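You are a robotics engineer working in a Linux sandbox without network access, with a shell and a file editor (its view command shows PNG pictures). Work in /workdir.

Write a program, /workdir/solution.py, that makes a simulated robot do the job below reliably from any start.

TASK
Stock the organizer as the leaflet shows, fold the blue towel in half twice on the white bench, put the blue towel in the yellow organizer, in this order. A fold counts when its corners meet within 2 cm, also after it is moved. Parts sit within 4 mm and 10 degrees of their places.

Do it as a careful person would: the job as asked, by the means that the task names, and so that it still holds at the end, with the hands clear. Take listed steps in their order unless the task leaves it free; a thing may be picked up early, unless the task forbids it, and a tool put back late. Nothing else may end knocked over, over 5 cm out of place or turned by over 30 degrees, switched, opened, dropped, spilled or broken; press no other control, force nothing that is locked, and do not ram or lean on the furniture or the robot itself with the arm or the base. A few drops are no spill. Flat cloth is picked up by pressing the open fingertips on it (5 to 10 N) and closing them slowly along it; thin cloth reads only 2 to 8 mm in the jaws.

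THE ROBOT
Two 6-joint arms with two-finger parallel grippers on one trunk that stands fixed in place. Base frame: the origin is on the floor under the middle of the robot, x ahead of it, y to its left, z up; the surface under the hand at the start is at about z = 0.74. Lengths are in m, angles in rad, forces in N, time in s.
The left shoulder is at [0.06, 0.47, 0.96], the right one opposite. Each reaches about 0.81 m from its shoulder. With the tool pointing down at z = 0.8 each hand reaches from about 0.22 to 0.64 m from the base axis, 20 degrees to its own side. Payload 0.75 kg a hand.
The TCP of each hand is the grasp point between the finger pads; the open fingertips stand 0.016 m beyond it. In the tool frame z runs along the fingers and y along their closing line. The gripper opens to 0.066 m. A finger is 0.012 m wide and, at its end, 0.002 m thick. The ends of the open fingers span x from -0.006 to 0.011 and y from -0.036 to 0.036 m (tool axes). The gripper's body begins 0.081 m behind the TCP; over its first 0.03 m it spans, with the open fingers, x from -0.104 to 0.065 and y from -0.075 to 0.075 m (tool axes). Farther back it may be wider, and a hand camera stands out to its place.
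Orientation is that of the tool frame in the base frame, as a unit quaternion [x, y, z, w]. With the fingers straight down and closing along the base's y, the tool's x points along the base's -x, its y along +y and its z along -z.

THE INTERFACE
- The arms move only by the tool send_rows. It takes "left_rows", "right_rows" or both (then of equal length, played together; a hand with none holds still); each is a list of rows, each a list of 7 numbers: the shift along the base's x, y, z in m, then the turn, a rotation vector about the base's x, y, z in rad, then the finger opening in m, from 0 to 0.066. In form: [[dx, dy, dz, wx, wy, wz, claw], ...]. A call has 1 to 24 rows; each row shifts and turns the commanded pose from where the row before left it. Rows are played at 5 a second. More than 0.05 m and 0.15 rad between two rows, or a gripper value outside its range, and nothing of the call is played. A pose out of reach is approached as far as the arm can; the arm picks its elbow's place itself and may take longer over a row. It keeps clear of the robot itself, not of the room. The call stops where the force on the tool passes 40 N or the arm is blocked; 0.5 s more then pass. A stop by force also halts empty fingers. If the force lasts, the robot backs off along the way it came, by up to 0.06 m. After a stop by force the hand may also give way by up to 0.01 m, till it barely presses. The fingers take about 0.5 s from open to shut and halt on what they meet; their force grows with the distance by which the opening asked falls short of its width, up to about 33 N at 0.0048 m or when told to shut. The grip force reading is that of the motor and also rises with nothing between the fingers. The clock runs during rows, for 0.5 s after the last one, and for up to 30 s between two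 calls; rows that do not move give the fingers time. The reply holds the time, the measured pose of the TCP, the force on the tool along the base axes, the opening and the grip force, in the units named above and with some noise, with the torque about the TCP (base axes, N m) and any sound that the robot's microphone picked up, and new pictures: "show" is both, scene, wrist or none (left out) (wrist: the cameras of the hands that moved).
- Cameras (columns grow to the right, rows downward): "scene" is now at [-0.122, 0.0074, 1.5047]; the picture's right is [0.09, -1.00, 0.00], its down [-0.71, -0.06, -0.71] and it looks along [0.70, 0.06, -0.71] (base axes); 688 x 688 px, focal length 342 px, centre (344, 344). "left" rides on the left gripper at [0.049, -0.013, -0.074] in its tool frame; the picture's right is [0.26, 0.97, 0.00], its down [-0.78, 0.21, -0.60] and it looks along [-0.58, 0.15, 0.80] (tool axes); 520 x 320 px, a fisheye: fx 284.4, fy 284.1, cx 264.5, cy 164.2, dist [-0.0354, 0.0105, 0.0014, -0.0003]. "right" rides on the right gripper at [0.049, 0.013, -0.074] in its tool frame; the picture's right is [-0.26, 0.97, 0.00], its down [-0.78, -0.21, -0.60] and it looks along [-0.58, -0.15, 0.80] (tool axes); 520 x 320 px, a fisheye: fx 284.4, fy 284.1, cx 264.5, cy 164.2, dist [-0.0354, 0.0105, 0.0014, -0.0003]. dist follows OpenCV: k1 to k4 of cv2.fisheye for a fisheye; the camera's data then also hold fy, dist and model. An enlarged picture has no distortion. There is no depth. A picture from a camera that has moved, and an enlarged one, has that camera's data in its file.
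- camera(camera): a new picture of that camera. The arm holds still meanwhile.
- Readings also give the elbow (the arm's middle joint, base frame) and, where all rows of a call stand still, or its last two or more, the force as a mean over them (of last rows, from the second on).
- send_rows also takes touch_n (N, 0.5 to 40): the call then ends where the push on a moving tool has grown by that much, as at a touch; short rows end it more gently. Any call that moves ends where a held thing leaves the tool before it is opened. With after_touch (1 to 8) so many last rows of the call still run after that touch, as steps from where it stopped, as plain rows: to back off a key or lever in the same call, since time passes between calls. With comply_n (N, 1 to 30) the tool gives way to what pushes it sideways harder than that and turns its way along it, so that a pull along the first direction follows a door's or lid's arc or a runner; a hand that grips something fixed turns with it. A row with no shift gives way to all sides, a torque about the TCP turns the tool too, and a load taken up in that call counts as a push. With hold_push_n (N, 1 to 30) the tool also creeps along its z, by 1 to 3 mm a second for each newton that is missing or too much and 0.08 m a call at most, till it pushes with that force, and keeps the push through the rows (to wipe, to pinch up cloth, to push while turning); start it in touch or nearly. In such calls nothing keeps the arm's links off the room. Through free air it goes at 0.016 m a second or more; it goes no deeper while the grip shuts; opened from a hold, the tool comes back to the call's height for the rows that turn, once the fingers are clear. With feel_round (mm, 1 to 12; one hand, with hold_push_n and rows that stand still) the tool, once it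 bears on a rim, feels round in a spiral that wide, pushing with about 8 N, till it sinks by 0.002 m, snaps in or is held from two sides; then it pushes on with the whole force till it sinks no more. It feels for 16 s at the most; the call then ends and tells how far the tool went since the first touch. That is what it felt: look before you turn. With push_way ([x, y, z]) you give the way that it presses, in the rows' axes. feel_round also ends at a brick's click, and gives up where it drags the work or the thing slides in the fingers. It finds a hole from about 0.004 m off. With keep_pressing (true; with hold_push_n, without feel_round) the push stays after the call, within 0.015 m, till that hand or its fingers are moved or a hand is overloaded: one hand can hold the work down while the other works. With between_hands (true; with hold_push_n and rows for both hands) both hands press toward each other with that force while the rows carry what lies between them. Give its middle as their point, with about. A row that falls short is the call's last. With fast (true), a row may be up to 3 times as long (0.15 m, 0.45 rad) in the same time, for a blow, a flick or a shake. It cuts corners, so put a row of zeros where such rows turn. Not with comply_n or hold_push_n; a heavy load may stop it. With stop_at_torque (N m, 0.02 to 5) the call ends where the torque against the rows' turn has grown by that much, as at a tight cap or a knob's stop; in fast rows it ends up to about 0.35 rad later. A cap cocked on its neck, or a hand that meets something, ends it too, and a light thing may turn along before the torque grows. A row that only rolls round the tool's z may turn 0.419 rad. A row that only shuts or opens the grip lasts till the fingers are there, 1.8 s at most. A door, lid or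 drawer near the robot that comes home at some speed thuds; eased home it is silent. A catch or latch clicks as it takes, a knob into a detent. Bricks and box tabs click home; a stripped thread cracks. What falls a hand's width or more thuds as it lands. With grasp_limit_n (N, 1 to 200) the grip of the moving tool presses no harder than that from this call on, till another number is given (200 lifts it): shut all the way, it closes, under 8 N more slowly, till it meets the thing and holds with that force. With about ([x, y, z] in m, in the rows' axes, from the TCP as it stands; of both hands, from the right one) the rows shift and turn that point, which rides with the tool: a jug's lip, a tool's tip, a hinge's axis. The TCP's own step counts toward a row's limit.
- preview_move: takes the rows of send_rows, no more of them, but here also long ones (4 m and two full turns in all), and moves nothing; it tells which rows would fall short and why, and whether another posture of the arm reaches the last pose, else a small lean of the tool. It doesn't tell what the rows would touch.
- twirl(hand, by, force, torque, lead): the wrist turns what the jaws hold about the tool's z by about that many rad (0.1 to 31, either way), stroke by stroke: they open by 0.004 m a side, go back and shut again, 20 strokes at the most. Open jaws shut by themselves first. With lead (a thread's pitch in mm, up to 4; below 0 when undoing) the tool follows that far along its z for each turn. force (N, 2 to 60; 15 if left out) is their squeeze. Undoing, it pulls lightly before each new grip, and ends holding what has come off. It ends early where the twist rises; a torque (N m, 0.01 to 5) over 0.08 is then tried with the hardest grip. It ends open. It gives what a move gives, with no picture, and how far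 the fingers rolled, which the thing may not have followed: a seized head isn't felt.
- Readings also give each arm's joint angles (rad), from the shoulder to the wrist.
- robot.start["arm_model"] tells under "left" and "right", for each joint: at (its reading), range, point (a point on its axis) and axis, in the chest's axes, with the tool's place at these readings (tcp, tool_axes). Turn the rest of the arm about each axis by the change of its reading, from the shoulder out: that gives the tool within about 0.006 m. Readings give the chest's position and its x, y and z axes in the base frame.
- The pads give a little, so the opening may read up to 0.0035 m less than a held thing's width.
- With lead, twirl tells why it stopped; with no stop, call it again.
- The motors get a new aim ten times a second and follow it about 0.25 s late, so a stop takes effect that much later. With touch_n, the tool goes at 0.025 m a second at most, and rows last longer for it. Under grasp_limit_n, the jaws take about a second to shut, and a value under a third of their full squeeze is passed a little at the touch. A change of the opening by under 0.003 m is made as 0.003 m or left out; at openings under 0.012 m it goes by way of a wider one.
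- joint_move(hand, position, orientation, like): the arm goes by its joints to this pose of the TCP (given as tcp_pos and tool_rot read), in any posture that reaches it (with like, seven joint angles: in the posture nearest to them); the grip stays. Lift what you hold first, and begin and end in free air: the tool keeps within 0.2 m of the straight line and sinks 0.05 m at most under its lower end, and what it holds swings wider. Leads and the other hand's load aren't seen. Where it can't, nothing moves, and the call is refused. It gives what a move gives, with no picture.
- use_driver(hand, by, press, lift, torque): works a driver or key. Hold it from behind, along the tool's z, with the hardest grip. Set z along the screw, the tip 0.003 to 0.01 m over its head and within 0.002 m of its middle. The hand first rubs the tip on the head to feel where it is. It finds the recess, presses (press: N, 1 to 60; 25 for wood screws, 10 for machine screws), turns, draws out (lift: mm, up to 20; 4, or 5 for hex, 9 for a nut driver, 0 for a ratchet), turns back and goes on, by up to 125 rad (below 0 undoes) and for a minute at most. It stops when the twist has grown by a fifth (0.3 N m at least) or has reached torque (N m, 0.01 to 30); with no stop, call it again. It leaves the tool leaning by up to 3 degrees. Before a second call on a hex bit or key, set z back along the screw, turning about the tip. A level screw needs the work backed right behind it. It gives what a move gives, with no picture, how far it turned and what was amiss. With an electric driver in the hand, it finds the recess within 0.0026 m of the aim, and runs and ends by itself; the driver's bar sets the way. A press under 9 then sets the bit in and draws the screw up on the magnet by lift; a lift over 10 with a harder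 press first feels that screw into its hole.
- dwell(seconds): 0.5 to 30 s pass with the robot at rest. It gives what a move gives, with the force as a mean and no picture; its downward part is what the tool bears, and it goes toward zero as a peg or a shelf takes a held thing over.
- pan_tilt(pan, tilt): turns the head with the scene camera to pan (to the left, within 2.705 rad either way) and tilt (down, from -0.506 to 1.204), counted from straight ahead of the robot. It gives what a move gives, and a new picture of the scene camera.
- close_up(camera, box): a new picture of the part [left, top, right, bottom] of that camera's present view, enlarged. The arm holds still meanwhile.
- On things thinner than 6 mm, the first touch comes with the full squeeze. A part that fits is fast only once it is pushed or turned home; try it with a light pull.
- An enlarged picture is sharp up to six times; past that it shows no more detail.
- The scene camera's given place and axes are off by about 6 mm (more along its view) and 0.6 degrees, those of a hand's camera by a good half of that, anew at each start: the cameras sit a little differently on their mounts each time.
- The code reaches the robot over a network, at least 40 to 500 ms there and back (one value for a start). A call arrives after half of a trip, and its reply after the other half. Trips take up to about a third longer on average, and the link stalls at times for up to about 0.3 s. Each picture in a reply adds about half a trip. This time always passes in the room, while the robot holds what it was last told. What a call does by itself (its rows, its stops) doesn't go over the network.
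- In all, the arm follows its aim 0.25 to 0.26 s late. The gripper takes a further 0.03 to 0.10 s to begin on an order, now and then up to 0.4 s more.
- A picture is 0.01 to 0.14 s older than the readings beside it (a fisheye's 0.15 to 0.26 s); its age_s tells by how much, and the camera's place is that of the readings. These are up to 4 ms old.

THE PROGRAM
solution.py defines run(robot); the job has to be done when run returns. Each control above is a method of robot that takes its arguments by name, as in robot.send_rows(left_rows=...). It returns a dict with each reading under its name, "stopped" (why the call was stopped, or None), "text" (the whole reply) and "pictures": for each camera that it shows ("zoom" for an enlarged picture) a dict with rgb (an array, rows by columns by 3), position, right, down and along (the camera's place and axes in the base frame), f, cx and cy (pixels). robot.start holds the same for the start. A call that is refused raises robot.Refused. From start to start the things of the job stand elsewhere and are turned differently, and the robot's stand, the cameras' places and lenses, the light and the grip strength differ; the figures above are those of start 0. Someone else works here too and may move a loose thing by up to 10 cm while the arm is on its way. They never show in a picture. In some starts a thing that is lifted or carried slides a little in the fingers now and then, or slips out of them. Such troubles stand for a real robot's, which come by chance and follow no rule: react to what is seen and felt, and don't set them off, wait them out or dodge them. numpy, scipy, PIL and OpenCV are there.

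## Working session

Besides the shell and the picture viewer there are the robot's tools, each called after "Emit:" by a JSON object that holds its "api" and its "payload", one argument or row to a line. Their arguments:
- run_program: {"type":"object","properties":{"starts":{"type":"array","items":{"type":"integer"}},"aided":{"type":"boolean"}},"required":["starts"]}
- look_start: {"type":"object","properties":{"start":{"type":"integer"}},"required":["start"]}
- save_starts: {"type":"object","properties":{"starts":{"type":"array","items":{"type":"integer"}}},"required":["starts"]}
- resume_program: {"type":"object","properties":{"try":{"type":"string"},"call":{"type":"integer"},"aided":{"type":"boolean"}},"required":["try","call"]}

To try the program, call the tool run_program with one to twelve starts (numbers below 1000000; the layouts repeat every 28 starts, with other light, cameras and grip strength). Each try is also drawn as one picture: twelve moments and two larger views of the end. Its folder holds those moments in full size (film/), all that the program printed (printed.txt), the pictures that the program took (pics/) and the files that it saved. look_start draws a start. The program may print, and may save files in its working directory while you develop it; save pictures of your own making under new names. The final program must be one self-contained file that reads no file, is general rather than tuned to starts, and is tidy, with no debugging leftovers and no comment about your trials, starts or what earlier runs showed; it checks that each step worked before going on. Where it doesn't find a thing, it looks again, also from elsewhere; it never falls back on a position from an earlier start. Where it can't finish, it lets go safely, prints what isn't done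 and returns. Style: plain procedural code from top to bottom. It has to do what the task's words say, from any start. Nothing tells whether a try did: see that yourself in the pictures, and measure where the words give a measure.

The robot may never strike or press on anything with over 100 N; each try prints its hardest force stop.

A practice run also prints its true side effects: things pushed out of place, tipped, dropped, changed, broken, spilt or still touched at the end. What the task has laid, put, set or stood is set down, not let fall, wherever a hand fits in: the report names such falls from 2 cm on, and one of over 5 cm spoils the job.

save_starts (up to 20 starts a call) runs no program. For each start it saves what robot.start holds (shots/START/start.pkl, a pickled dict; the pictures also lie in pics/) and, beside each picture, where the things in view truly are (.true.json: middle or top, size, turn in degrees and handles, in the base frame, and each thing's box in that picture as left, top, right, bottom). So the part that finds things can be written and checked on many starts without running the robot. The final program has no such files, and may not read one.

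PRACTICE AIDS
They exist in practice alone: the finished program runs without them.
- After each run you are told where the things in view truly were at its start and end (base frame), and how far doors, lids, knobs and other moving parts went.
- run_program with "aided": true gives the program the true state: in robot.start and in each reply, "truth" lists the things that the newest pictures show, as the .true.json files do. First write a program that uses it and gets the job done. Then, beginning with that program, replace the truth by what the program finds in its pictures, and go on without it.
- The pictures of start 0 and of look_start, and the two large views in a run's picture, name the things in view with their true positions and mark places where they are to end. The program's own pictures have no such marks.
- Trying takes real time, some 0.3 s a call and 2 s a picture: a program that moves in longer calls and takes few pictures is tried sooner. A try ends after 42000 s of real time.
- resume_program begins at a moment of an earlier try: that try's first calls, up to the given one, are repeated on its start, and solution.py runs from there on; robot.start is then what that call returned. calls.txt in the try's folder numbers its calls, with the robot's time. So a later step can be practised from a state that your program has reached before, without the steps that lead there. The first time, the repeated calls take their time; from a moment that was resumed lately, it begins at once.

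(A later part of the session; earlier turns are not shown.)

```bash
cd /workdir && cat dev/p5_towel.py
```

```text
# ---------------------------------------------------------------- seeing the towel

CLOTH = BENCH + 0.002
SIDES = np.array([0.297, 0.333])
TOWEL = {'middle': np.array([0.5, 0.3]), 'missed': []}


def is_blue(rgb):
    colour = cv2.GaussianBlur(rgb.astype(np.float32), (0, 0), 0.7)
    return (colour[..., 2] > 1.25 * colour[..., 0] + 4) & (colour[..., 2] > 1.05 * colour[..., 1])


def area_of(outline):
    return cross(outline, np.roll(outline, -1, 0)).sum() / 2


def centre_of(outline):
    ahead = np.roll(outline, -1, 0)
    return cross(outline, ahead) @ (outline + ahead) / (6 * area_of(outline))


def towel_outline(camera):
    """The outline of the towel on the bench, counterclockwise in steps of 2 mm."""
    grid = level_grid((0.55, 0.2), 0.68, 0.001, CLOTH)[260:-300]
    blue = is_blue(sample(camera, grid)) & (grid[..., :2] @ TOP['inward'][1] > TOP['edges'][1])
    blue = cv2.morphologyEx(blue.astype(np.uint8), cv2.MORPH_CLOSE, np.ones((3, 3)))
    contours = cv2.findContours(blue, cv2.RETR_EXTERNAL, cv2.CHAIN_APPROX_NONE)[0]
    contour = max(contours, key=cv2.contourArea, default=None)
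    if contour is None or cv2.contourArea(contour) < 4000:
        return None
    points = grid[contour[:, 0, 1], contour[:, 0, 0], :2]
    points = (np.roll(points, 1, 0) + points + np.roll(points, -1, 0)) / 3
    if area_of(points) < 0:
        points = points[::-1]
    along = np.r_[0, np.cumsum(norm(np.diff(points, axis=0)))]
    return np.column_stack([np.interp(np.arange(0, along[-1], 0.002), along, points[:, k]) for k in (0, 1)])


def outline_corners(outline):
    """The points of the outline that can be taken between the fingers, with how much each is like a true corner."""
    ahead, behind = np.roll(outline, -14, 0) - outline, np.roll(outline, 14, 0) - outline
    angles = np.arctan2(cross(ahead, behind), (ahead * behind).sum(1)) % (2 * np.pi)
    found = []
    for index in np.argsort(angles):
        if angles[index] > 2.45:
            break
        if any(norm(outline[index] - other['point']) < 0.04 for other in found):
            continue
        straight = []
        for way in (1, -1):
            side = outline[(index + way * np.arange(2, 160)) % len(outline)]
            lengths = [n for n in range(8, 158, 6) if np.abs(cross(side[:n] - side[0], unit(side[n] - side[0]))).max() < 0.004]
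            straight.append(0.002 * max(lengths, default=4))
        square = np.exp(-((angles[index] - np.pi / 2) / 0.6) ** 2)
        found.append({'point': outline[index], 'inward': unit(unit(ahead[index]) + unit(behind[index])),
                      'angle': angles[index], 'straight': straight,
                      'quality': square * (0.4 + 0.3 * sum(min(length / 0.15, 1) for length in straight))})
    return found


def near_corners(outline):
    """The right and the left corner on the side of the robot, with their middle lines squared to the edge between them."""
    corners = outline_corners(outline)
    pair = {hand: dict(min(corners, key=lambda corner: corner['point'] @ [1, -SIDE[hand]])) for hand in ARM}
    edge = bearing(pair['left']['point'] - pair['right']['point'])
    for hand, corner in pair.items():
        corner['inward'] = heading(edge - np.pi / 2 - SIDE[hand] * np.pi / 4)
    return pair


def edge_length(pair):
    return norm(pair['left']['point'] - pair['right']['point'])


def frame_of(pair):
    """The ways along the edge between two corners, from right to left, and away from the robot."""
    along = unit(pair['left']['point'] - pair['right']['point'])
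    return along, np.array([along[1], -along[0]])


def box_of(outline):
    """The smallest box round an outline: its middle, its long and short side and the long one's heading."""
    middle, (a, b), angle = cv2.minAreaRect(outline.astype(np.float32))
    return np.array(middle), max(a, b), min(a, b), np.radians(angle) + np.pi / 2 * (b > a)


def look_at_towel(robot):
    """The towel's outline in the scene camera's view."""
    stand_aside(robot)
    middle = at(TOWEL['middle'], CLOTH)
    for half in (0.25, 0.36, 0.6, 0.3):
        camera = scene_zoom(robot, middle, half)
        outline = towel_outline(camera)
        if outline is not None:
            middle = at(centre_of(outline), CLOTH)
            pixels = project(camera, np.column_stack([outline, np.full(len(outline), CLOTH)]))
            if pixels.min() > 4 and (pixels.max(0) < np.subtract(camera['rgb'].shape[1::-1], 5)).all():
                TOWEL['middle'] = middle[:2]
                TOWEL['camera'] = camera  #dev
                learn_offset(outline)  #dev
                return outline
    raise GiveUp('the towel is not to be seen')


def corner_in(camera, corner):
    """Where a camera shows this corner, or None."""
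    grid = level_grid(corner['point'], 0.032, 0.0005, CLOTH)
    blue = cv2.morphologyEx(is_blue(sample(camera, grid)).astype(np.uint8), cv2.MORPH_OPEN, np.ones((3, 3)))
    shifts = grid[blue > 0, :2] - corner['point']
    if len(shifts) < 200:
        return None
    depth = shifts @ corner['inward'] + 0.3 * np.abs(cross(shifts, corner['inward']))
    shift = shifts[depth < depth.min() + 0.001].mean(0)
    return corner['point'] + shift if norm(shift) < 0.025 else None


# ---------------------------------------------------------------- handling cloth

def reaching(hand, point, yaw, lean=0, toward=None, most=1.2, tip=None):
    """The pose with the fingertips at a point that leans so much, and more toward a heading as the reach asks for. Or None."""
    toward = bearing(point - SHOULDER[hand]) if toward is None else toward
    more = np.arange(0, most, 0.02)
    axes = rot_z(toward) @ rot_y(-more) @ rot_z(-toward) @ tool(yaw, lean)
    positions = point - np.einsum('nij,nj->ni', axes, low_tip(axes) if tip is None else tip + 0 * axes[:, 0])
    fine = reaches(hand, positions, axes) & reaches(hand, positions - 0.008 * UP, axes)
    best = np.argmin(more + 25 * strain(hand, positions, axes) + 10 * ~fine)
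    return (positions[best], axes[best]) if fine.any() else None


def level_tips(hand, point, yaw, lean=0, most=0.8):
    """As reaching, with both fingertips at the same height."""
    outward = heading(yaw) @ (point - SHOULDER[hand])[:2] > 0
    return reaching(hand, point, yaw, lean, yaw if outward else yaw + np.pi, most - lean if outward else min(most, 0.5))


def effort(hand, pose):
    return np.arccos(min(-pose[1][2, 2], 1)) + 15 * strain(hand, *pose)


def rolled(pose, yaw, angle):
    """The pose turned about its fingertips so that the finger to the left of the heading yaw stands higher."""
    axes = rot(angle * at(heading(yaw), 0)) @ pose[1]
    return pose[0] + (pose[1] - axes) @ low_tip(axes), axes


def tips(hand):
    return point_of(hand, ARM[hand]['tip'])


def holds_cloth(hand):
    return 'tip' in ARM[hand] and ARM[hand]['width'] > 0.0008


def follow_on(robot, paths, **options):
    """Follows the paths to their ends, also where the joints' friction is read as a force and stops the call."""
    count, done = max(map(len, paths.values())), 0
    paths = {hand: [tcp(hand)] + path + path[-1:] * (count - len(path)) for hand, path in paths.items()}
    for _ in range(3):
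        reply = follow(robot, {hand: path[done + 1:] for hand, path in paths.items()}, **options)
        if not reply['stopped']:
            break
        done = min(np.argmin(sum(norm([pose[0] for pose in path] - tcp(hand)[0]) for hand, path in paths.items())), count - 1)
    return reply


def hover(robot, grips):
    """Brings each hand's open fingertips over the pose of its grip. Returns the hands' cameras."""
    paths = {}
    for hand, grip in grips.items():
        (position, axes), path = grip['pose'], [tcp(hand)]
        if norm((path[0][0] - position)[:2]) > 0.05:
            path += line(hand, path[-1], (at(position, 0.89) - 0.03 * axes[:, 2] * [1, 1, 0], axes), 0.048)
        paths[hand] = path[1:] + line(hand, path[-1], (position + 0.035 * UP, axes), 0.048)
        ARM[hand]['grip'] = grip['opening']
    pictures = follow_on(robot, paths, show='wrist')['pictures']
    return {hand: hand_camera(pictures[hand], hand, ARM[hand]['read'], ARM[hand]['error']) if hand in pictures
            else hand_view(robot, hand) for hand in grips}


def press_down(robot, grips):
    """Sets the fingertips down from just over their poses, making up for where the joints' friction leaves them."""
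    poses = {hand: grip['pose'] for hand, grip in grips.items()}
    follow(robot, {hand: line(hand, tcp(hand), (position + 0.01 * UP, axes), 0.02) for hand, (position, axes) in poses.items()})
    follow(robot, {hand: line(hand, tcp(hand), (position - at(0.5 * (tcp(hand)[0] - position), 0.007), axes), 0.007)
                   for hand, (position, axes) in poses.items()})
    for hand, grip in grips.items():
        ARM[hand].update(tip=low_tip(grip['pose'][1]), yaw=grip['yaw'], lean=grip.get('lean', 0))
    log('    down', *[(mm(tcp(hand)[0] - p), mm(turn_between(a, tcp(hand)[1]))) for hand, (p, a) in poses.items()])


def rub(robot, goals, push, step=0.007):
    """Moves each hand's fingers slowly to an opening while their tips press and drift by a shift."""
    start = {hand: ARM[hand]['grip'] for hand in goals}
    shares = np.linspace(0, 1, int(max(abs(opening - start[hand]) for hand, (opening, _) in goals.items()) / step) + 2)
    for _ in range(2):
        shares = np.r_[shares[0], shares[0], shares, 1]
        reply = send(robot, {hand: [(share * at(drift, 0), DOWN) for share in shares] for hand, (_, drift) in goals.items()},
                     {hand: start[hand] + (opening - start[hand]) * shares[1:] for hand, (opening, _) in goals.items()},
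                     hold_push_n=push, push_way=[0, 0, -1])
        if not reply['stopped']:
            break
        done = min((ARM[hand]['width'] - start[hand]) / (opening - start[hand]) for hand, (opening, _) in goals.items())
        shares = np.unique(np.r_[shares[shares > done], 1])
    for hand, (opening, _) in goals.items():
        ARM[hand]['slack'][1], ARM[hand]['grip'] = 1, opening


def raise_tips(robot, hands, height):
    follow_on(robot, {hand: line(hand, tcp(hand), (tcp(hand)[0] + (BENCH + height - tips(hand)[2]) * UP, tcp(hand)[1]), 0.012)
                      for hand in hands})


def leave_cloth(robot, hands):
    raise_tips(robot, hands, max(tips(hand)[2] for hand in hands) - BENCH + 0.045)
    for hand in hands:
        del ARM[hand]['tip']


def let_go(robot, hands, opening=0.03):
    send(robot, {hand: [ARM[hand]['read']] * 3 for hand in hands}, {hand: [0.012, opening] for hand in hands})
    leave_cloth(robot, hands)


def close_on_cloth(robot, grips, push=7, step=0.007):
    """Presses the open fingertips down and closes them slowly. Tells whether all of them hold cloth, and else lets go."""
    press_down(robot, grips)
    rub(robot, {hand: (0, grip['drift']) for hand, grip in grips.items()}, push, step)
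    raise_tips(robot, grips, 0.014)
    log('    closed', *[(hand, ARM[hand]['width'], nearest_true(tips(hand))) for hand in grips])
    if all(map(holds_cloth, grips)):
        return True
    let_go(robot, list(grips))
    return False


def grip_yaw(hand, corner, turn, across=False):
    """The yaw for taking a corner that is then turned by so much, closing along its middle line or across it. Or None."""
    point, options = at(corner['point'] + (0.024 if across else 0.008) * corner['inward'], CLOTH), []
    outward = bearing(point - SHOULDER[hand])
    for skew in (0, 0.25, -0.25) + (0.5, -0.5) * across:
        for half in (0, np.pi):
            yaw = outward + wrap(bearing(corner['inward']) + np.pi / 2 * (not across) + skew + half - outward)
            pose = level_tips(hand, point, yaw, most=0.8 if across else 0.5)
            twist = max(abs(yaw - outward), abs(yaw + turn - outward))
            if pose is not None and twist < 2.6:
                options.append((effort(hand, pose) + abs(skew) + 0.1 * twist, yaw))
    return min(options, default=(0, None))[1]


def can_take(hand, corner, turn):
    return (room_at(corner['point']) > 0.01 and organizer_gap(corner['point']) > 0.035
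            and any(grip_yaw(hand, corner, turn, across) is not None for across in (False, True)))


def nip(robot, hand, corner, turn):
    """Takes a corner by its tip, with one finger on the cloth and the other pressed on the bench just outside it."""
    corner, yaw = dict(corner), grip_yaw(hand, corner, turn)
    if yaw is None:
        return False
    side = np.sign(heading(yaw + np.pi / 2) @ corner['inward'])
    for bite in (0.026, 0.03):
        middle = bite * corner['inward'] - (bite + 0.01) / 2 * side * heading(yaw + np.pi / 2)
        pose = level_tips(hand, at(corner['point'] + middle, CLOTH), yaw, most=0.56)
        grip = {'pose': pose, 'yaw': yaw, 'opening': bite + 0.01, 'drift': (0, 0)}
        seen = None if pose is None else corner_in(hover(robot, {hand: grip})[hand], corner)
        if seen is None:
            log('   nip: not seen', hand, pose is None)
            break
        log('   nip', hand, 'seen', mm(seen - corner['point']), 'effort %.2f' % effort(hand, pose), nearest_true(at(seen, CLOTH)))
        grip['pose'] = rolled((pose[0] + at(seen - corner['point'], 0), pose[1]), yaw, 0.05 * side)
        ARM[hand]['inner'] = side
        if close_on_cloth(robot, {hand: grip}, step=0.013):
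            return True
        corner['point'] = seen
    return False


def pinch(robot, hand, corner, turn, inset=0.026):
    """Takes a corner with a finger on either side of it."""
    yaw = grip_yaw(hand, corner, turn, across=True)
    pose = None if yaw is None else level_tips(hand, at(corner['point'] + inset * corner['inward'], CLOTH), yaw)
    if pose is None:
        return False
    log('   pinch', hand, 'effort %.2f' % effort(hand, pose), nearest_true(at(corner['point'], CLOTH)))
    grips, ARM[hand]['inner'] = {hand: {'pose': pose, 'yaw': yaw, 'opening': OPEN, 'drift': (0, 0)}}, 0
    return corner_in(hover(robot, grips)[hand], corner) is not None and close_on_cloth(robot, grips, step=0.013)


def take_corner(robot, hand, corner, turn):
    if nip(robot, hand, corner, turn) or pinch(robot, hand, corner, turn) or pinch(robot, hand, corner, turn, 0.036):
        return True
    TOWEL['missed'].append(corner['point'])
    return False


def lead_cloth(robot, ways, step=0.03):
    """Leads the held cloth through each hand's points (x, y, z, yaw). Tells whether all of them still hold it."""
    ways = {hand: np.vstack([np.r_[tips(hand), ARM[hand]['yaw']], way]) for hand, way in ways.items()}
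    lengths = np.max([norm(np.diff(way, axis=0) * [1, 1, 1, 0.2]) for way in ways.values()], axis=0)
    along = np.r_[0, np.cumsum(lengths + 1e-6)]
    shares, paths = np.linspace(0, along[-1], int(along[-1] / step) + 2)[1:], {}
    for hand, way in ways.items():
        paths[hand] = [tcp(hand)]
        for point in np.column_stack([np.interp(shares, along, column) for column in way.T]):
            pose = reaching(hand, point[:3], point[3], ARM[hand]['lean'], tip=ARM[hand]['tip'])
            if pose is None: log('    OUT OF REACH', hand, point)  #dev
            paths[hand].append(pose or paths[hand][-1])
        ARM[hand]['yaw'] = way[-1, 3]
    follow_on(robot, {hand: path[1:] for hand, path in paths.items()})
    return all(map(holds_cloth, ways))


def smooth_out(robot, hands):
    """Sets the held corners down where they are and lets go, stroking those that are held by their tips outward."""
    for _ in range(2):
        if max(abs(tips(hand)[2] - CLOTH - 0.004) for hand in hands) > 0.003:
            lead_cloth(robot, {hand: [[*tips(hand)[:2], CLOTH + 0.004, ARM[hand]['yaw']]] for hand in hands}, 0.012)
    send(robot, {hand: [ARM[hand]['read']] * 2 for hand in hands}, {hand: [0.009] for hand in hands})
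    ends = {hand: tips(hand)[:2] - 0.017 * ARM[hand]['inner'] * heading(ARM[hand]['yaw'] + np.pi / 2) for hand in hands}
    lead_cloth(robot, {hand: [[*end, CLOTH + z, ARM[hand]['yaw']] for z in (0.003, -0.003)] for hand, end in ends.items()}, 0.007)
    let_go(robot, hands, 0.016)


def shove(robot, point, end, turn, level=CLOTH):
    """Presses the open fingertips on the towel and slides and turns it with them. Tells whether a hand reaches."""
    turn += np.clip(0.6 * turn, -0.25, 0.25)
    shares = np.linspace(0, 1, int(max(norm(end - point) / 0.02, abs(turn) / 0.1)) + 2)

    def path(hand, yaw, shares):
        return [level_tips(hand, at(point + share * (end - point), level), yaw + share * turn) for share in shares]

    options = []
    for hand in ARM:
        for yaw in bearing((point + end) / 2 - SHOULDER[hand][:2]) - turn / 2 + np.linspace(-1.2, 1.2, 9):
            poses = path(hand, yaw, np.linspace(0, 1, 7))
            if all(pose is not None for pose in poses):
                options.append((max(effort(hand, pose) for pose in poses), hand, yaw))
    if not options:
        return False
    _, hand, yaw = min(options)
    poses = [pose for pose in path(hand, yaw, shares) if pose is not None]
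    grips = {hand: {'pose': (poses[0][0] + 0.002 * UP, poses[0][1]), 'yaw': yaw, 'opening': OPEN}}
    hover(robot, grips)
    press_down(robot, grips)
    lower = min(tips(hand)[2] - level - 0.002, 0.01) * UP
    follow(robot, {hand: [(position + lower, axes) for position, axes in poses[:1] + poses]}, hold_push_n=14, push_way=[0, 0, -1])
    log('   shoved', hand, mm(tcp(hand)[0] - poses[-1][0]), mm(turn_between(poses[-1][1], tcp(hand)[1])), ARM[hand]['force'])
    leave_cloth(robot, [hand])
    TOWEL['middle'] = end
    return True


# ---------------------------------------------------------------- pulling the towel open

def room_at(points):
    """How far points are inside the free part of the bench."""
    return np.min([bench_margin(points), organizer_gap(points), leaflet_gap(points)], axis=0)


def within_reach(hand, points):
    return (0.2 < norm(points - SHOULDER[hand][:2])) & (norm(points - SHOULDER[hand][:2]) < 0.655)


def worth_trying(outline):
    """The outline's corners, those counting less where a grip has failed."""
    return [dict(corner, quality=corner['quality'] * 0.2 ** sum(norm(corner['point'] - point) < 0.03 for point in TOWEL['missed']))
            for corner in outline_corners(outline)]


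def trail(body, way, lengths):
    """A flat thing is dragged by a point, its middle lying at body from there. Returns its turn and its travel."""
    arm = 1.2 * norm(body)
    before = wrap(bearing(-body) - way)
    after = 2 * np.arctan(np.tan(before / 2) * np.exp(-lengths / arm))
    return after - before, lengths + arm * np.log(np.cos(before / 2) ** 2 / np.cos(after / 2) ** 2)


def possible_drags(hand, hull, centre, corner):
    """For each drag by this corner that the room allows: its end, the towel's turn and the towel's travel."""
    point, lengths, drags = corner['point'], np.arange(0.04, 0.5, 0.025), []
    least = min(room_at(hull).min() - 0.02, 0.0)
    for way in bearing(point - centre) + np.radians(np.arange(-90, 91, 10)):
        turns, travels = trail(centre - point, way, lengths)
        ends = point + lengths[:, None] * heading(way)
        hulls = ends[:, None] + (hull - point) @ np.swapaxes(rot_z(turns), 1, 2)[:, :2, :2]
        fine = (room_at(hulls).min(1) > least) & (room_at(ends) > 0.035) & within_reach(hand, ends) & (organizer_gap(ends) > 0.055)
        for k in range(np.argmin(np.r_[fine, False])):
            drags.append({'hand': hand, 'corner': corner, 'end': ends[k], 'turn': turns[k], 'travel': travels[k],
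                          'way': way, 'hull': hulls[k], 'body': centre - point})
    return drags


def carried(drag, points):
    return drag['end'] + (points - drag['corner']['point']) @ rot_z(drag['turn'])[:2, :2].T


def plan_drag(outline, history):
    """The drag that pulls out the most cloth or brings a corner to the right hand, also counting the next one. Or None."""
    hull = cv2.approxPolyDP(cv2.convexHull(outline.astype(np.float32)), 0.006, True)[:, 0].astype(float)
    centre, corners = centre_of(outline), worth_trying(outline)
    for corner in corners:
        out = unit(corner['point'] - centre)
        corner['short'] = max(norm(SIDES) - np.ptp(hull @ out), 0)
        corner['fresh'] = 1 / (1 + 3 * sum(weight * max(out @ way, 0) ** 4 for way, weight in history))

    def gain(drag):
        corner, right = drag['corner'], SHOULDER['right'][:2]
        spread = min(drag['travel'], 1.6 * corner['short'] + 0.02, 0.28)
        handed = ramp(norm(drag['end'] - right), 0.68, 0.6) - ramp(norm(corner['point'] - right), 0.68, 0.6)
        return corner['quality'] * corner['fresh'] * (spread + 0.25 * max(handed, 0)) * (1 - 0.25 * abs(drag['turn']))

    best = (0, None)
    for corner in corners:
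        hand = next((hand for hand in ARM if can_take(hand, corner, 0)), None)
        drags = sorted(possible_drags(hand, hull, centre, corner) if hand else [], key=lambda drag: -gain(drag))
        for drag in drags[:6] + drags[6::12]:
            later = [0]
            for other in corners:
                moved = dict(other, point=carried(drag, other['point']))
                if other is not corner and other['quality'] > 0.25 and within_reach('left', moved['point']) and room_at(moved['point']) > 0.01:
                    later += map(gain, possible_drags('left', drag['hull'], carried(drag, centre), moved))
            score = gain(drag) + 0.3 * max(later) + 0.1 * min(room_at(drag['hull']).min(), 0)
            if score > best[0]:
                best = (score, drag)
    return best[1]


def drag_towel(robot, drag):
    hand, corner = drag['hand'], drag['corner']
    if not take_corner(robot, hand, corner, drag['turn']):
        return False
    start, way = tips(hand)[:2], []
    length = norm(drag['end'] - start)
    for gone in np.linspace(0, length, 8)[1:]:
        way.append([*(start + gone * unit(drag['end'] - start)), CLOTH + min(0.014, 0.004 + 0.2 * (length - gone)),
                    ARM[hand]['yaw'] + trail(drag['body'], drag['way'], gone)[0]])
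    lead_cloth(robot, {hand: way})
    smooth_out(robot, [hand])
    TOWEL['middle'] = carried(drag, corner['point'] + drag['body'])
    return True


def fold_corner():
    """Where the towel's near right corner is to lie for folding."""
    x = max(TOP['edges'][0] + 0.035, 0.275)
    return np.array([x, max(organizer_corners()[:, 1].max() + 0.04, np.interp(x, [0.29, 0.39], [0.01, -0.04]))])


def hang_out(robot, hand):
    """Lifts the towel by the one hand that holds it till it hangs free, and draws it out on the bench."""
    (x, y), start, yaw = fold_corner(), tips(hand)[:2], wrap(ARM[hand]['yaw'])
    first, last = ((x + 0.1, y + 0.05), (x + 0.12, y + 0.42)) if hand == 'left' else ((x + 0.04, y + 0.17), (x + 0.16, y + 0.06))
    first, last, ARM[hand]['yaw'] = np.array(first), np.array(last), yaw
    end = -0.5 * SIDE[hand] + np.clip(yaw + 0.5 * SIDE[hand], -1.2, 1.2)
    ARM[hand]['lean'] = 0
    lead_cloth(robot, {hand: [[*start, max(tips(hand)[2], BENCH + 0.12), yaw], [*first, BENCH + 0.45, end]]}, 0.04)
    robot.dwell(seconds=1)
    lead_cloth(robot, {hand: [[*(first + share * (last - first)), BENCH + z, end]
                              for share, z in ((0.12, 0.39), (0.45, 0.24), (0.85, 0.08), (1, 0.02))]})
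    smooth_out(robot, [hand])
    TOWEL['middle'] = (first + last) / 2


def shake_out(robot, outline):
    """Hangs a tangled towel from one point, which leaves a true corner lying free at its other end."""
    corners = sorted(worth_trying(outline), key=lambda corner: -corner['quality'])
    corner = next((corner for corner in corners if corner['quality'] > 0.2 and can_take('left', corner, 0)), None)
    if corner is not None and take_corner(robot, 'left', corner, 0):
        return hang_out(robot, 'left')
    inside = outline[::10] + 0.03 * unit(centre_of(outline) - outline[::10])
    for hand in ARM:
        for point in inside[np.argsort(-room_at(inside))]:
            yaw = bearing(point - SHOULDER[hand][:2])
            pose = level_tips(hand, at(point, CLOTH + 0.003), yaw)
            if pose is not None and room_at(point) > 0.02 and all(norm(point - missed) > 0.03 for missed in TOWEL['missed']):
                grips, ARM[hand]['inner'] = {hand: {'pose': pose, 'yaw': yaw, 'opening': OPEN, 'drift': (0, 0)}}, 0
                hover(robot, grips)
                TOWEL['missed'].append(point)
                return close_on_cloth(robot, grips, step=0.013) and hang_out(robot, hand)
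    raise GiveUp('the towel lies out of reach')


def turn_for(pair):
    return wrap(np.pi / 2 - bearing(pair['left']['point'] - pair['right']['point']))


def best_pair(outline):
    """The two corners, one for each hand, that most likely are the ends of one edge. Returns that likelihood too."""
    corners, best = worth_trying(outline), (0, None)
    for pair in ({'right': right, 'left': left} for right in corners for left in corners if left is not right):
        edge, turn = bearing(pair['left']['point'] - pair['right']['point']), turn_for(pair)
        angles = np.array([wrap(edge - bearing(pair['right']['inward'])), wrap(bearing(pair['left']['inward']) - edge - np.pi)])
        square = np.exp(-np.sum(((angles * np.sign(angles.sum()) - np.pi / 4) / 0.55) ** 2))
        score = (np.sqrt(pair['left']['quality'] * pair['right']['quality']) * (0.25 + 0.75 * square) * (1 - 0.1 * abs(turn))
                 * ramp(edge_length(pair), 0.18, 0.27) * ramp(edge_length(pair), 0.36, 0.34))
        if score > best[0] and abs(turn) < 1.9 and all(can_take(hand, pair[hand], turn) for hand in ARM):
            best = (score, pair)
    return best


def lead_edge(robot, stations, width, y, step=0.03):
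    """Carries the edge held by both hands through stations (x, z over the bench), square to the robot, so wide and about y."""
    edge = tips('left') - tips('right')
    start = np.r_[(tips('left') + tips('right')) / 2, norm(edge), wrap(bearing(edge) - np.pi / 2)]
    goals = np.array([[x, y, BENCH + z, width, 0] for x, z in stations])
    states = np.vstack([np.linspace(start, goals[0], 7)[1:], goals[1:]])
    return lead_cloth(robot, {hand: [[*(state[:2] + SIDE[hand] * state[3] / 2 * heading(state[4] + np.pi / 2)), state[2],
                                      ARM[hand]['yaw'] + state[4] - start[4]] for state in states] for hand in ARM}, step)


def hang_and_lay(robot, width, length, y, spare=0.0):
    """Lifts the held edge till the towel hangs free, so long, and lays its lower half down. Returns the corners that lie, or None."""
    x = fold_corner()[0] + spare
    lead_cloth(robot, {hand: [[*tips(hand)[:2], BENCH + 0.08, ARM[hand]['yaw']]] for hand in ARM})
    if not all(map(holds_cloth, ARM)) or not lead_edge(robot, [(x - 0.02, length + 0.035)], width, y, 0.04):
        return None
    robot.dwell(seconds=1)
    peek(robot, 'hang', at_=np.array([x, y, 0.88]), half=0.24)
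    stations = [(max(x - 0.07, 0.22), length + 0.015), (x - 0.025, length - 0.015), (x + 0.045, length - 0.07)]
    last = [x + 0.115, length - 0.155]
    for _ in range(3):
        if not lead_edge(robot, stations + [last], width, y):
            return None
        camera = scene_zoom(robot, np.array([x + 0.06, y, CLOTH]), 0.24)
        outline = towel_outline(camera)
        if outline is None:
            return None
        lying = near_corners(outline)
        short = x - min(corner['point'][0] for corner in lying.values())
        dump(camera, 'half'); log('   lying', mm(x), *[(mm(c['point']), '%.0f' % np.degrees(c['angle']), mm(c['straight']), nearest_true(at(c['point'], CLOTH))) for c in lying.values()], mm(edge_length(lying)), true_gaps())
        if short < 0.01 or last[0] > 0.58:
            break
        last[0], stations = min(last[0] + short + 0.005, 0.59), []
    TOWEL['middle'] = np.array([x + 0.12, y])
    return lying


def lay_rest(robot, lying):
    """Lays what still hangs down behind the part that lies, and lets go."""
    for hand in ARM:
        if 'tip' in ARM[hand] and not holds_cloth(hand):
            let_go(robot, [hand])
    hands = [hand for hand in ARM if 'tip' in ARM[hand]]
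    if len(hands) == 1:
        stand_aside(robot)
        hang_out(robot, hands[0])
    elif hands:
        x = min((fold_corner()[0] if lying is None else lying['right']['point'][0]) + 0.19, 0.6)
        lead_cloth(robot, {hand: [[x + more, tips(hand)[1], BENCH + z, ARM[hand]['yaw']] for more, z in ((-0.03, 0.08), (0, 0.02))]
                           for hand in hands})
        let_go(robot, hands)


def spread_towel(robot, pair):
    """Hangs the towel from two corners and lays it down, so that its other two lie flat in front of the robot."""
    if not take_corner(robot, 'right', pair['right'], turn_for(pair)):
        return False
    if not take_corner(robot, 'left', pair['left'], turn_for(pair)):
        smooth_out(robot, ['right'])
        return False
    width = np.clip(norm(tips('left') - tips('right')) - 0.004, 0.24, 0.3)
    lay_rest(robot, hang_and_lay(robot, width, 0.3 if width > 0.285 else 0.315, fold_corner()[1] + 0.02 + width / 2))
    return True
```

```bash
cd /workdir && cat dev/p1_core.py
```

```text
import cv2
import numpy as np
from scipy.optimize import least_squares
from scipy.spatial import cKDTree
from scipy.spatial.transform import Rotation

# ---------------------------------------------------------------- the robot and the bench

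BENCH = 0.74
SHOULDER = {'left': np.array([0.06, 0.47, 0.96]), 'right': np.array([0.06, -0.47, 0.96])}
SIDE = {'left': 1, 'right': -1}
UPPER_ARM, BEND, FOREARM, HAND = np.hypot(0.0595, 0.3), np.arctan2(0.0595, 0.3), 0.3, 0.1998
REACH = 0.59                 # the farthest that the wrist is sent from the shoulder
TIP = 0.016                  # the fingertips beyond the TCP
OPEN = 0.066
DOWN = np.diag([-1.0, 1.0, -1.0])
UP = np.array([0.0, 0.0, 1.0])

# What is known of each arm (readings, friction state, calibration) and of the scene camera.
ARM = {hand: {'slack': np.zeros(6), 'grip': OPEN, 'error': np.zeros(14)} for hand in SHOULDER}
SCENE = {'error': np.zeros(6)}


class GiveUp(Exception):
    """A step can't be finished."""


# ---------------------------------------------------------------- geometry

def rot(vector):
    return Rotation.from_rotvec(vector).as_matrix()


def rot_y(angle):
    return rot(np.multiply.outer(angle, [0, 1, 0]).reshape(-1, 3)).reshape(np.shape(angle) + (3, 3))


def rot_z(angle):
    return rot(np.multiply.outer(angle, [0, 0, 1]).reshape(-1, 3)).reshape(np.shape(angle) + (3, 3))


def norm(vectors):
    return np.linalg.norm(vectors, axis=-1)


def unit(vectors):
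    return vectors / np.maximum(norm(vectors), 1e-12)[..., None]


def wrap(angle):
    return (angle + np.pi) % (2 * np.pi) - np.pi


def bearing(vector):
    return np.arctan2(vector[1], vector[0])


def heading(angle):
    return np.array([np.cos(angle), np.sin(angle)])


def at(point, z):
    return np.array([point[0], point[1], z])


def tool(yaw, tilt=0.0):
    """Fingers down, closing across the heading yaw, their tips tilted toward that heading."""
    return rot_z(yaw) @ rot_y(-tilt) @ DOWN


def turn_between(a, b):
    return Rotation.from_matrix(b @ a.T).as_rotvec()


def yaw_of(hand, pose):
    """The hand's yaw, counted so that it lies within the wrist's range round the arm's own bearing."""
    outward = bearing(pose[0] - HAND * pose[1][:, 2] - SHOULDER[hand])
    return outward + wrap(bearing(pose[1][:, 1]) - np.pi / 2 - outward)


def line(hand, start, end, step=0.035, turn=0.13):
    """Poses between two poses, without the first, with the wrist going straight."""
    wrist, swing = start[0] - HAND * start[1][:, 2], yaw_of(hand, end) - yaw_of(hand, start)
    shift, lean = end[0] - HAND * end[1][:, 2] - wrist, turn_between(start[1], rot_z(-swing) @ end[1])
    count = max(1, int(np.ceil(max(norm(end[0] - start[0]) / step, np.hypot(swing, norm(lean)) / turn))))
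    shares = np.arange(1, count + 1) / count
    turned = rot_z(swing * shares) @ rot(np.outer(shares, lean)) @ start[1]
    return list(zip(wrist + np.outer(shares, shift) + HAND * turned[..., 2], turned))


# ---------------------------------------------------------------- the arm's model

def forward(hand, q):
    upper = rot_z(q[0]) @ rot_y(q[1])
    fore = upper @ rot_y(q[2])
    axes = fore @ rot_z(q[3]) @ rot_y(q[4]) @ rot_z(q[5])
    return SHOULDER[hand] + upper @ [0.0595, 0, 0.3] + FOREARM * fore[:, 2] + HAND * axes[:, 2], axes


def inverse(hand, position, axes):
    """The joint angles for a pose, or for many."""
    wrist = position - HAND * axes[..., 2] - SHOULDER[hand]
    fold = np.arccos(np.clip((norm(wrist) ** 2 - UPPER_ARM ** 2 - FOREARM ** 2) / (2 * UPPER_ARM * FOREARM), -1, 1))
    waist = np.arctan2(wrist[..., 1], wrist[..., 0])
    pitch = (np.arctan2(norm(wrist[..., :2]), wrist[..., 2]) + fold
             - np.arctan2(FOREARM * np.sin(fold), UPPER_ARM + FOREARM * np.cos(fold)))
    rest = np.swapaxes(rot_z(waist) @ rot_y(pitch), -1, -2) @ axes
    return np.stack([waist, pitch - fold - BEND, fold + BEND, np.arctan2(rest[..., 1, 2], rest[..., 0, 2]),
                     np.arccos(np.clip(rest[..., 2, 2], -1, 1)), np.arctan2(rest[..., 2, 1], -rest[..., 2, 0])], -1)


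def reaches(hand, position, axes, reach=REACH):
    span = norm(position - HAND * axes[..., 2] - SHOULDER[hand])
    q = np.abs(inverse(hand, position, axes))
    return (0.16 < span) & (span < reach) & (q[..., 3] < 1.6) & (0.25 < q[..., 4]) & (q[..., 4] < 2.08) & (q[..., 5] < 2.9)


def joint_error(q, error):
    """How far the joints truly are from their readings: an offset each, and a sag under the arm's weight."""
    upper, fore, hand = np.sin([q[1] + BEND, q[1] + q[2], q[1] + q[2] + q[4]])
    sag = error[12:14] * [(upper + 0.7 * fore + 0.15 * hand) / 1.5 - 0.8, fore + 0.2 * hand - 1]
    return error[:6] + [0, sag[0], sag[1], 0, 0, 0]


def true_pose(hand, read, error):
    q = inverse(hand, *read)
    return forward(hand, q + joint_error(q, error))


def read_joints(hand, pose):
    """The joint readings at which the tool truly has this pose."""
    q, error = inverse(hand, *pose), ARM[hand]['error']
    return q - joint_error(q - joint_error(q, error), error)


def lead(q, slack):
    """How far the command has to run ahead of the joints, slack being the way (-1 to 1) they last went."""
    out = UPPER_ARM * np.sin(q[1] + BEND) + FOREARM * np.sin(q[1] + q[2]) + HAND * np.sin(q[1] + q[2] + q[4])
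    band = np.array([0.002, np.interp(out, [0.3, 0.4, 0.55], [0.013, 0.016, 0.02]), 0.007, 0.002, 0.002, 0.001])
    return slack * band + [0, np.interp(out, [0.35, 0.55], [0, -0.016]), 0, 0, 0, 0]


def tcp(hand):
    return true_pose(hand, ARM[hand]['read'], ARM[hand]['error'])


# ---------------------------------------------------------------- cameras

def given_camera(picture):
    camera = dict(picture, pos=np.array(picture['position']))
    camera['axes'] = np.column_stack([picture['right'], picture['down'], picture['along']])
    return camera


def scene_camera(picture, error):
    camera = given_camera(picture)
    camera.update(pos=camera['pos'] + error[:3], axes=rot(error[3:]) @ camera['axes'])
    return camera


def hand_camera(picture, hand, read, error):
    camera = given_camera(picture)
    position, axes = true_pose(hand, read, error)
    camera.update(pos=position + axes @ ((camera['pos'] - read[0]) @ read[1] + error[6:9]),
                  axes=axes @ rot(error[9:12]) @ read[1].T @ camera['axes'])
    return camera


def lens(camera, angle):
    return 1 + sum(k * angle ** (2 * i + 2) for i, k in enumerate(camera['dist']))


def project(camera, points):
    local = (points - camera['pos']) @ camera['axes']
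    if 'dist' in camera:
        radius = np.maximum(norm(local[..., :2]), 1e-9)
        angle = np.arctan2(radius, local[..., 2])
        scale = angle * lens(camera, angle) / radius
    else:
        scale = 1 / np.maximum(local[..., 2], 1e-6)
    return local[..., :2] * scale[..., None] * [camera['f'], camera.get('fy', camera['f'])] + [camera['cx'], camera['cy']]


def rays(camera, pixels):
    flat = (np.asarray(pixels) - [camera['cx'], camera['cy']]) / [camera['f'], camera.get('fy', camera['f'])]
    depth = np.ones(flat.shape[:-1])
    if 'dist' in camera:
        angle = bent = np.maximum(norm(flat), 1e-9)
        for _ in range(6):
            angle = bent / lens(camera, angle)
        depth = bent / np.tan(angle)
    return unit(np.concatenate([flat, depth[..., None]], -1)) @ camera['axes'].T


def on_level(origin, directions, z=BENCH):
    return origin + directions * ((z - origin[2]) / np.minimum(directions[..., 2], -0.05))[..., None]


def sample(camera, points, image=None, outside=0):
    """The picture's values where these points (a grid) appear in it."""
    pixels = project(camera, points).astype(np.float32)
    return cv2.remap(camera['rgb'] if image is None else image, pixels[..., 0], pixels[..., 1], cv2.INTER_LINEAR,
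                     borderValue=outside)


def level_grid(middle, half, pitch, z=BENCH):
    steps = np.arange(-half, half, pitch)
    return np.stack(np.broadcast_arrays(middle[0] + steps[:, None], middle[1] + steps[None], z), -1)


def box_around(camera, points):
    pixels = project(camera, np.asarray(points))
    size = camera['rgb'].shape[1::-1]
    low, high = np.clip(pixels.min(0), 0, np.subtract(size, 12)), np.clip(pixels.max(0), 12, size)
    return [int(low[0]), int(low[1]), int(max(high[0], low[0] + 12)), int(max(high[1], low[1] + 12))]


def scene_zoom(robot, middle, half):
    """An enlarged picture of the scene camera round a point."""
    camera = scene_camera(SCENE['picture'], SCENE['error'])
    corners = [middle + half * (a * camera['axes'][:, 0] + b * camera['axes'][:, 1]) for a in (-1, 1) for b in (-1, 1)]
    picture = note(robot.close_up(camera='scene', box=box_around(camera, corners)))['pictures']['zoom']
    return scene_camera(picture, SCENE['error'])


def hand_view(robot, hand):
    picture = note(robot.camera(camera=hand))['pictures'][hand]
    return hand_camera(picture, hand, ARM[hand]['read'], ARM[hand]['error'])


def mounted(camera, pose):
    """A hand's camera in the tool's axes."""
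    return dict(camera, pos=(camera['pos'] - pose[0]) @ pose[1], axes=pose[1].T @ camera['axes'])


def covered(camera, clouds, margin=0):
    """The pixels that the hulls of these clouds of points cover."""
    mask = np.zeros(camera['rgb'].shape[:2], np.uint8)
    for cloud in clouds:
        cv2.fillConvexPoly(mask, cv2.convexHull(np.clip(project(camera, cloud), -2000, 3000).round().astype(np.int32)), 1)
    return cv2.dilate(mask, np.ones((2 * margin + 1,) * 2))


# ---------------------------------------------------------------- moving

def note(reply):
    for hand, arm in ARM.items():
        if hand + '_tcp_pos' in reply:
            arm['read'] = np.array(reply[hand + '_tcp_pos']), Rotation.from_quat(reply[hand + '_tool_rot']).as_matrix()
            arm['width'] = reply[hand + '_grip_width']
            arm['force'] = np.array(reply[hand + '_wrist_force'])
    return reply


def send(robot, commands, grips, **options):
    """Plays each hand's list of command poses, the first of which is where its command stands."""
    rows = {hand: [] for hand in commands}
    for k in range(1, len(next(iter(commands.values())))):
        steps = {hand: np.r_[poses[k][0] - poses[k - 1][0], turn_between(poses[k - 1][1], poses[k][1])]
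                 for hand, poses in commands.items()}
        parts = int(max(max(norm(s[:3]) / 0.049, norm(s[3:]) / 0.147) for s in steps.values())) + 1
        for hand, step in steps.items():
            rows[hand] += [[*map(float, step / parts), float(grips[hand][k - 1])]] * parts
    count = len(next(iter(rows.values())))
    for first in range(0, count, 24):
        asked = {hand + '_rows': rows[hand][first:first + 24] for hand in rows}
        asked.update({name: value for name, value in options.items() if name != 'show' or first + 24 >= count})
        reply = note(robot.send_rows(**asked))
        for hand in rows:
            ARM[hand]['grip'] = asked[hand + '_rows'][-1][6]
        if reply['stopped']:
            break
    return reply


def follow(robot, paths, grip=None, **options):
    """Moves each hand through its true poses, with the command leading the joints by their friction."""
    count = max(map(len, paths.values()))
    commands, grips = {}, {}
    for hand, path in paths.items():
        arm = ARM[hand]
        q = inverse(hand, *arm['read'])
        commands[hand] = [forward(hand, q + lead(q, arm['slack']))]
        for pose in path + path[-1:] * (count - len(path)):
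            before, q = q, read_joints(hand, pose)
            arm['slack'] = np.clip(arm['slack'] + (q - before) / 0.0015, -1, 1)
            commands[hand].append(forward(hand, q + lead(q, arm['slack'])))
        grips[hand] = np.broadcast_to(arm['grip'] if grip is None else grip, count)
    return send(robot, commands, grips, **options)


def move(robot, hand, position, axes, step=0.035, **options):
    return follow(robot, {hand: line(hand, tcp(hand), (np.array(position, float), axes), step)}, **options)


def move_through(robot, hand, poses, step=0.035, **options):
    path = [tcp(hand)]
    for pose in poses:
        path += line(hand, path[-1], pose, step)
    return follow(robot, {hand: path[1:]}, **options)


def settle(robot, hand, position, axes, within=0.0015, tries=3):
    """Corrects what is left of a move."""
    for _ in range(tries):
        if norm(tcp(hand)[0] - position) < within:
            break
        move(robot, hand, position, axes)


def hold_still(robot, hand, grips, **options):
    """Rows that move only the fingers."""
    still = [ARM[hand]['read']] * (len(grips) + 1)
    return send(robot, {hand: still}, {hand: grips}, **options)


def parked(hand):
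    """A pose in which the arm hides nothing of the bench from the scene camera."""
    return np.array([0.22, 0.72 * SIDE[hand], 1.02]), tool(0.7 * SIDE[hand])


# ---------------------------------------------------------------- calibration on the bench's scratches

def scratches(camera, middle, half):
    """The scratches near a point: for each its ray in the camera's axes, then numbers for its shade and direction."""
    grid = level_grid(middle, half, 0.001)
    colour = cv2.GaussianBlur(sample(camera, grid).astype(np.float32), (0, 0), 0.8) + 1
    grey = colour.mean(2)
    bare = (np.ptp(colour, axis=2) < 0.33 * colour.max(2)) & (colour[..., 2] < 1.12 * colour[..., 0]) & (grey > 20)
    if bare.sum() < 1000:
        return np.zeros((0, 6))
    bare &= grey > 0.42 * np.percentile(grey[bare], 85)
    bare &= camera['pos'][2] - BENCH > 0.5 * norm(grid - camera['pos'])
    bare = cv2.erode(bare.astype(np.uint8), np.ones((7, 7)))
    contrast = np.log((grey + 0.5) / (cv2.medianBlur(np.clip(grey, 0, 255).astype(np.uint8), 17) + 1.0))
    found = []
    for shade, least in ((-1, 0.055), (1, 0.045)):
        count, labels, stats, _ = cv2.connectedComponentsWithStats((shade * contrast > least).astype(np.uint8))
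        for label in np.flatnonzero((stats[:, 4] >= 10) & (stats[:, 4] < 250)):
            left, top, width, height = stats[label, :4]
            cells = tuple(np.add(np.nonzero(labels[top:top + height, left:left + width] == label), [[top], [left]]))
            weights = shade * contrast[cells]
            if not bare[cells].all() or weights.max() < 1.5 * least:
                continue
            spread, ways = np.linalg.eigh(np.cov(grid[cells][:, :2].T, aweights=weights))
            if spread[0] < 0.0016 ** 2:
                ray = unit((weights @ grid[cells] / weights.sum() - camera['pos']) @ camera['axes'])
                length = min(np.sqrt(12 * spread[1]), 0.015)
                found.append([*ray, 0.05 * shade, *(0.8 * length * heading(2 * bearing(ways[:, 1])))])
    return np.array(found).reshape(-1, 6)


def laid_out(camera, marks):
    """The scratches' places on the bench, followed by their shades and directions."""
    return np.column_stack([on_level(camera['pos'], marks[:, :3] @ camera['axes'].T)[:, :2], marks[:, 3:]])


def finger_mask(pictures):
    """What stays dark in all of a hand's pictures."""
    grey = np.percentile([picture['rgb'].max(2) for picture in pictures], 70, axis=0).astype(np.float32)
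    dark, light = np.percentile(grey, [12, 70])
    return cv2.GaussianBlur(grey, (0, 0), 0.6) < (dark + light) / 2


FINGER_CORNERS = np.array([[0.0072, -0.0334, TIP], [0.0072, 0.0334, TIP]])


def fingertip_pixels(camera, read, mask):
    """Where the outermost corners of the open fingers are in a hand's picture."""
    pixels, tips = np.column_stack([columns, rows]), []
    for corner in FINGER_CORNERS:
        tip, back = project(camera, read[0] + np.array([corner, corner - [0.003, 0, 0.02]]) @ read[1].T)
        near = pixels[norm(pixels - tip) < 28]
        if len(near) < 20:
            return None
        height = near @ unit(tip - back)
        tips.append(near[height > height.max() - 0.7].mean(0))
    return np.array(tips)


def rough_error(hand, views, tree):
    """The joint offsets for the turn of the hand that lays most of its scratches on the scene camera's."""
    steps = np.radians(np.arange(-7.5, 7.6, 1.5))
    turns = Rotation.from_rotvec(np.stack(np.meshgrid(steps, steps, steps), -1).reshape(-1, 3)).as_matrix()
    score = np.zeros(len(turns))
    for picture, read, marks in views:
        camera, waist = given_camera(picture), rot_z(inverse(hand, *read)[0])
        turned = waist @ turns @ waist.T
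        origins = (read[0] + turned @ (camera['pos'] - read[0]))[:, None]
        ways = np.einsum('tij,nj->tni', turned @ camera['axes'], marks[:, :3])
        places = (origins + ways * (BENCH - origins[..., 2:]) / ways[..., 2:])[..., :2]
        looks = np.broadcast_to(marks[:, 3:], (len(turns), len(marks), 3))
        score += np.exp(-0.5 * (tree.query(np.concatenate([places, looks], -1))[0] / 0.008) ** 2).sum(1)
    read = views[0][1]
    waist = rot_z(inverse(hand, *read)[0])
    best = waist @ turns[np.argmax(score)] @ waist.T
    return np.r_[inverse(hand, read[0], best @ read[1]) - inverse(hand, *read), np.zeros(8)]


def fit_errors(scene_marks, views, tips):
    """Fits the errors of the scene camera and of both arms. Returns them, and each hand's count of matches."""
    def errors(x):
        return {'scene': x[:6], 'left': x[6:20], 'right': x[20:]}

    def mapped(x):
        return laid_out(scene_camera(SCENE['picture'], x[:6]), scene_marks)

    def seen(x):
        return np.vstack([laid_out(hand_camera(picture, hand, read, errors(x)[hand]), marks)
                          for hand in ARM for picture, read, marks in views[hand]])

    def misfit(x):
        parts = [((seen(x) - mapped(x)[nearest])[matched, :2] / 0.0012).ravel(), x / usual]
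        for hand in ARM:
            if tips[hand] is not None:
                picture, read, _ = views[hand][0]
                position, axes = true_pose(hand, read, errors(x)[hand])
                corners = project(hand_camera(picture, hand, read, errors(x)[hand]), position + FINGER_CORNERS @ axes.T)
                parts.append((corners - tips[hand]).ravel() / 0.8)
        return np.concatenate(parts)

    usual = np.r_[[0.006] * 3, [0.008] * 3, np.tile([0.05] * 6 + [0.003] * 3 + [0.005] * 3 + [0.01] * 2, 2)]
    tree = cKDTree(mapped(np.zeros(6)))
    x = np.concatenate([np.zeros(6)] + [rough_error(hand, views[hand], tree) for hand in ARM])
    for gate in (0.02, 0.014, 0.01, 0.007, 0.006, 0.005):
        gaps, nearest = cKDTree(mapped(x)).query(seen(x))
        matched = gaps < gate
        x = least_squares(misfit, x, loss='soft_l1', x_scale=usual, max_nfev=6).x
    close = norm((seen(x) - mapped(x)[nearest])[:, :2]) < 0.0015
    split = sum(len(marks) for _, _, marks in views['left'])
    return errors(x), {'left': close[:split].sum(), 'right': close[split:].sum()}


# Poses (x, y, z, yaw, tilt) from which the left and the right hand look at the bench.
SURVEY = [((0.36, 0.47, 0.93, 0.0, 0.0), (0.36, -0.36, 0.95, 0.0, 0.0)),
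          ((0.52, 0.55, 0.92, 0.2, 0.0), (0.44, -0.16, 0.95, 0.8, 0.0)),
          ((0.66, 0.60, 0.92, 0.3, 0.5), (0.42, 0.03, 0.94, 0.9, 0.4)),
          ((0.76, 0.52, 0.90, 0.0, 0.7), (0.38, 0.12, 0.92, 1.5, 0.55)),
          ((0.58, 0.58, 0.93, 1.0, 0.0), (0.36, -0.02, 0.96, -0.4, 0.0)),
          ((0.41, 0.60, 0.92, 1.2, 0.0), (0.32, -0.18, 0.94, 2.2, 0.0)),
          ((0.52, 0.38, 0.96, -0.2, -0.35), (0.50, -0.22, 0.95, 1.6, 0.0)),
          ((0.59, 0.42, 0.92, -0.8, 0.0), (0.62, -0.26, 0.95, 0.4, 0.35)),
          ((0.67, 0.36, 0.94, -0.15, 0.45), (0.66, -0.42, 0.95, 0.0, 0.5)),
          ((0.52, 0.25, 0.93, 0.8, 0.0), (0.57, -0.38, 0.95, -0.8, 0.0)),
          ((0.42, 0.12, 0.94, -0.8, 0.0), (0.50, -0.38, 0.97, 0.2, -0.35)),
          ((0.42, -0.03, 0.94, -0.9, 0.4), (0.45, -0.45, 0.95, -1.4, 0.0)),
          ((0.36, 0.30, 0.93, -1.6, 0.0), (0.38, -0.30, 0.95, 1.2, 0.0))]


def calibrate(robot):
    """Finds how far the arms and the cameras are from where they are read."""
    follow(robot, {hand: line(hand, tcp(hand), parked(hand), 0.045) for hand in ARM})
    SCENE['picture'] = note(robot.pan_tilt(pan=0.08, tilt=0.85))['pictures']['scene']
    SCENE['bench'] = [scene_zoom(robot, np.array([0.55, y, BENCH]), 0.31) for y in (0.5, 0.05, -0.38)]
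    scene_marks = np.vstack([scratches(camera, (0.58, y), 0.38) for camera, y in zip(SCENE['bench'], (0.5, 0.05, -0.38))])
    views = {hand: [] for hand in ARM}
    for shift in ([0, 0, 0], [-0.03, 0.04, 0.02], [-0.05, 0, 0]):
        for poses in SURVEY:
            goals = {hand: (np.add(pose[:3], shift), tool(*pose[3:])) for hand, pose in zip(ARM, poses)}
            follow(robot, {hand: line(hand, tcp(hand), goals[hand], 0.045) for hand in ARM})
            pictures = send(robot, {hand: [ARM[hand]['read']] * 2 for hand in ARM}, {hand: [OPEN] for hand in ARM},
                            show='wrist')['pictures']
            for hand in ARM:
                camera = given_camera(pictures[hand])
                marks = scratches(camera, camera['pos'] + 0.15 * camera['axes'][:, 2], 0.36)
                views[hand].append((pictures[hand], ARM[hand]['read'], marks))
        tips = {}
        for hand in ARM:
            ARM[hand]['fingers'] = finger_mask([view[0] for view in views[hand]])
            tips[hand] = fingertip_pixels(given_camera(views[hand][0][0]), views[hand][0][1], ARM[hand]['fingers'])
        errors, matches = fit_errors(scene_marks, views, tips)
        if min(matches.values()) >= 30:
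            break
    else:
        raise GiveUp('the hands could not be located over the bench')
    SCENE['error'] = errors['scene']
    SCENE['bench'] = [scene_camera(camera, SCENE['error']) for camera in SCENE['bench']]
    for hand in ARM:
        ARM[hand]['error'] = errors[hand]
        ARM[hand]['camera'] = mounted(hand_view(robot, hand), tcp(hand))
    return {hand: [hand_camera(picture, hand, read, errors[hand]) for picture, read, _ in views[hand]] for hand in ARM}
```

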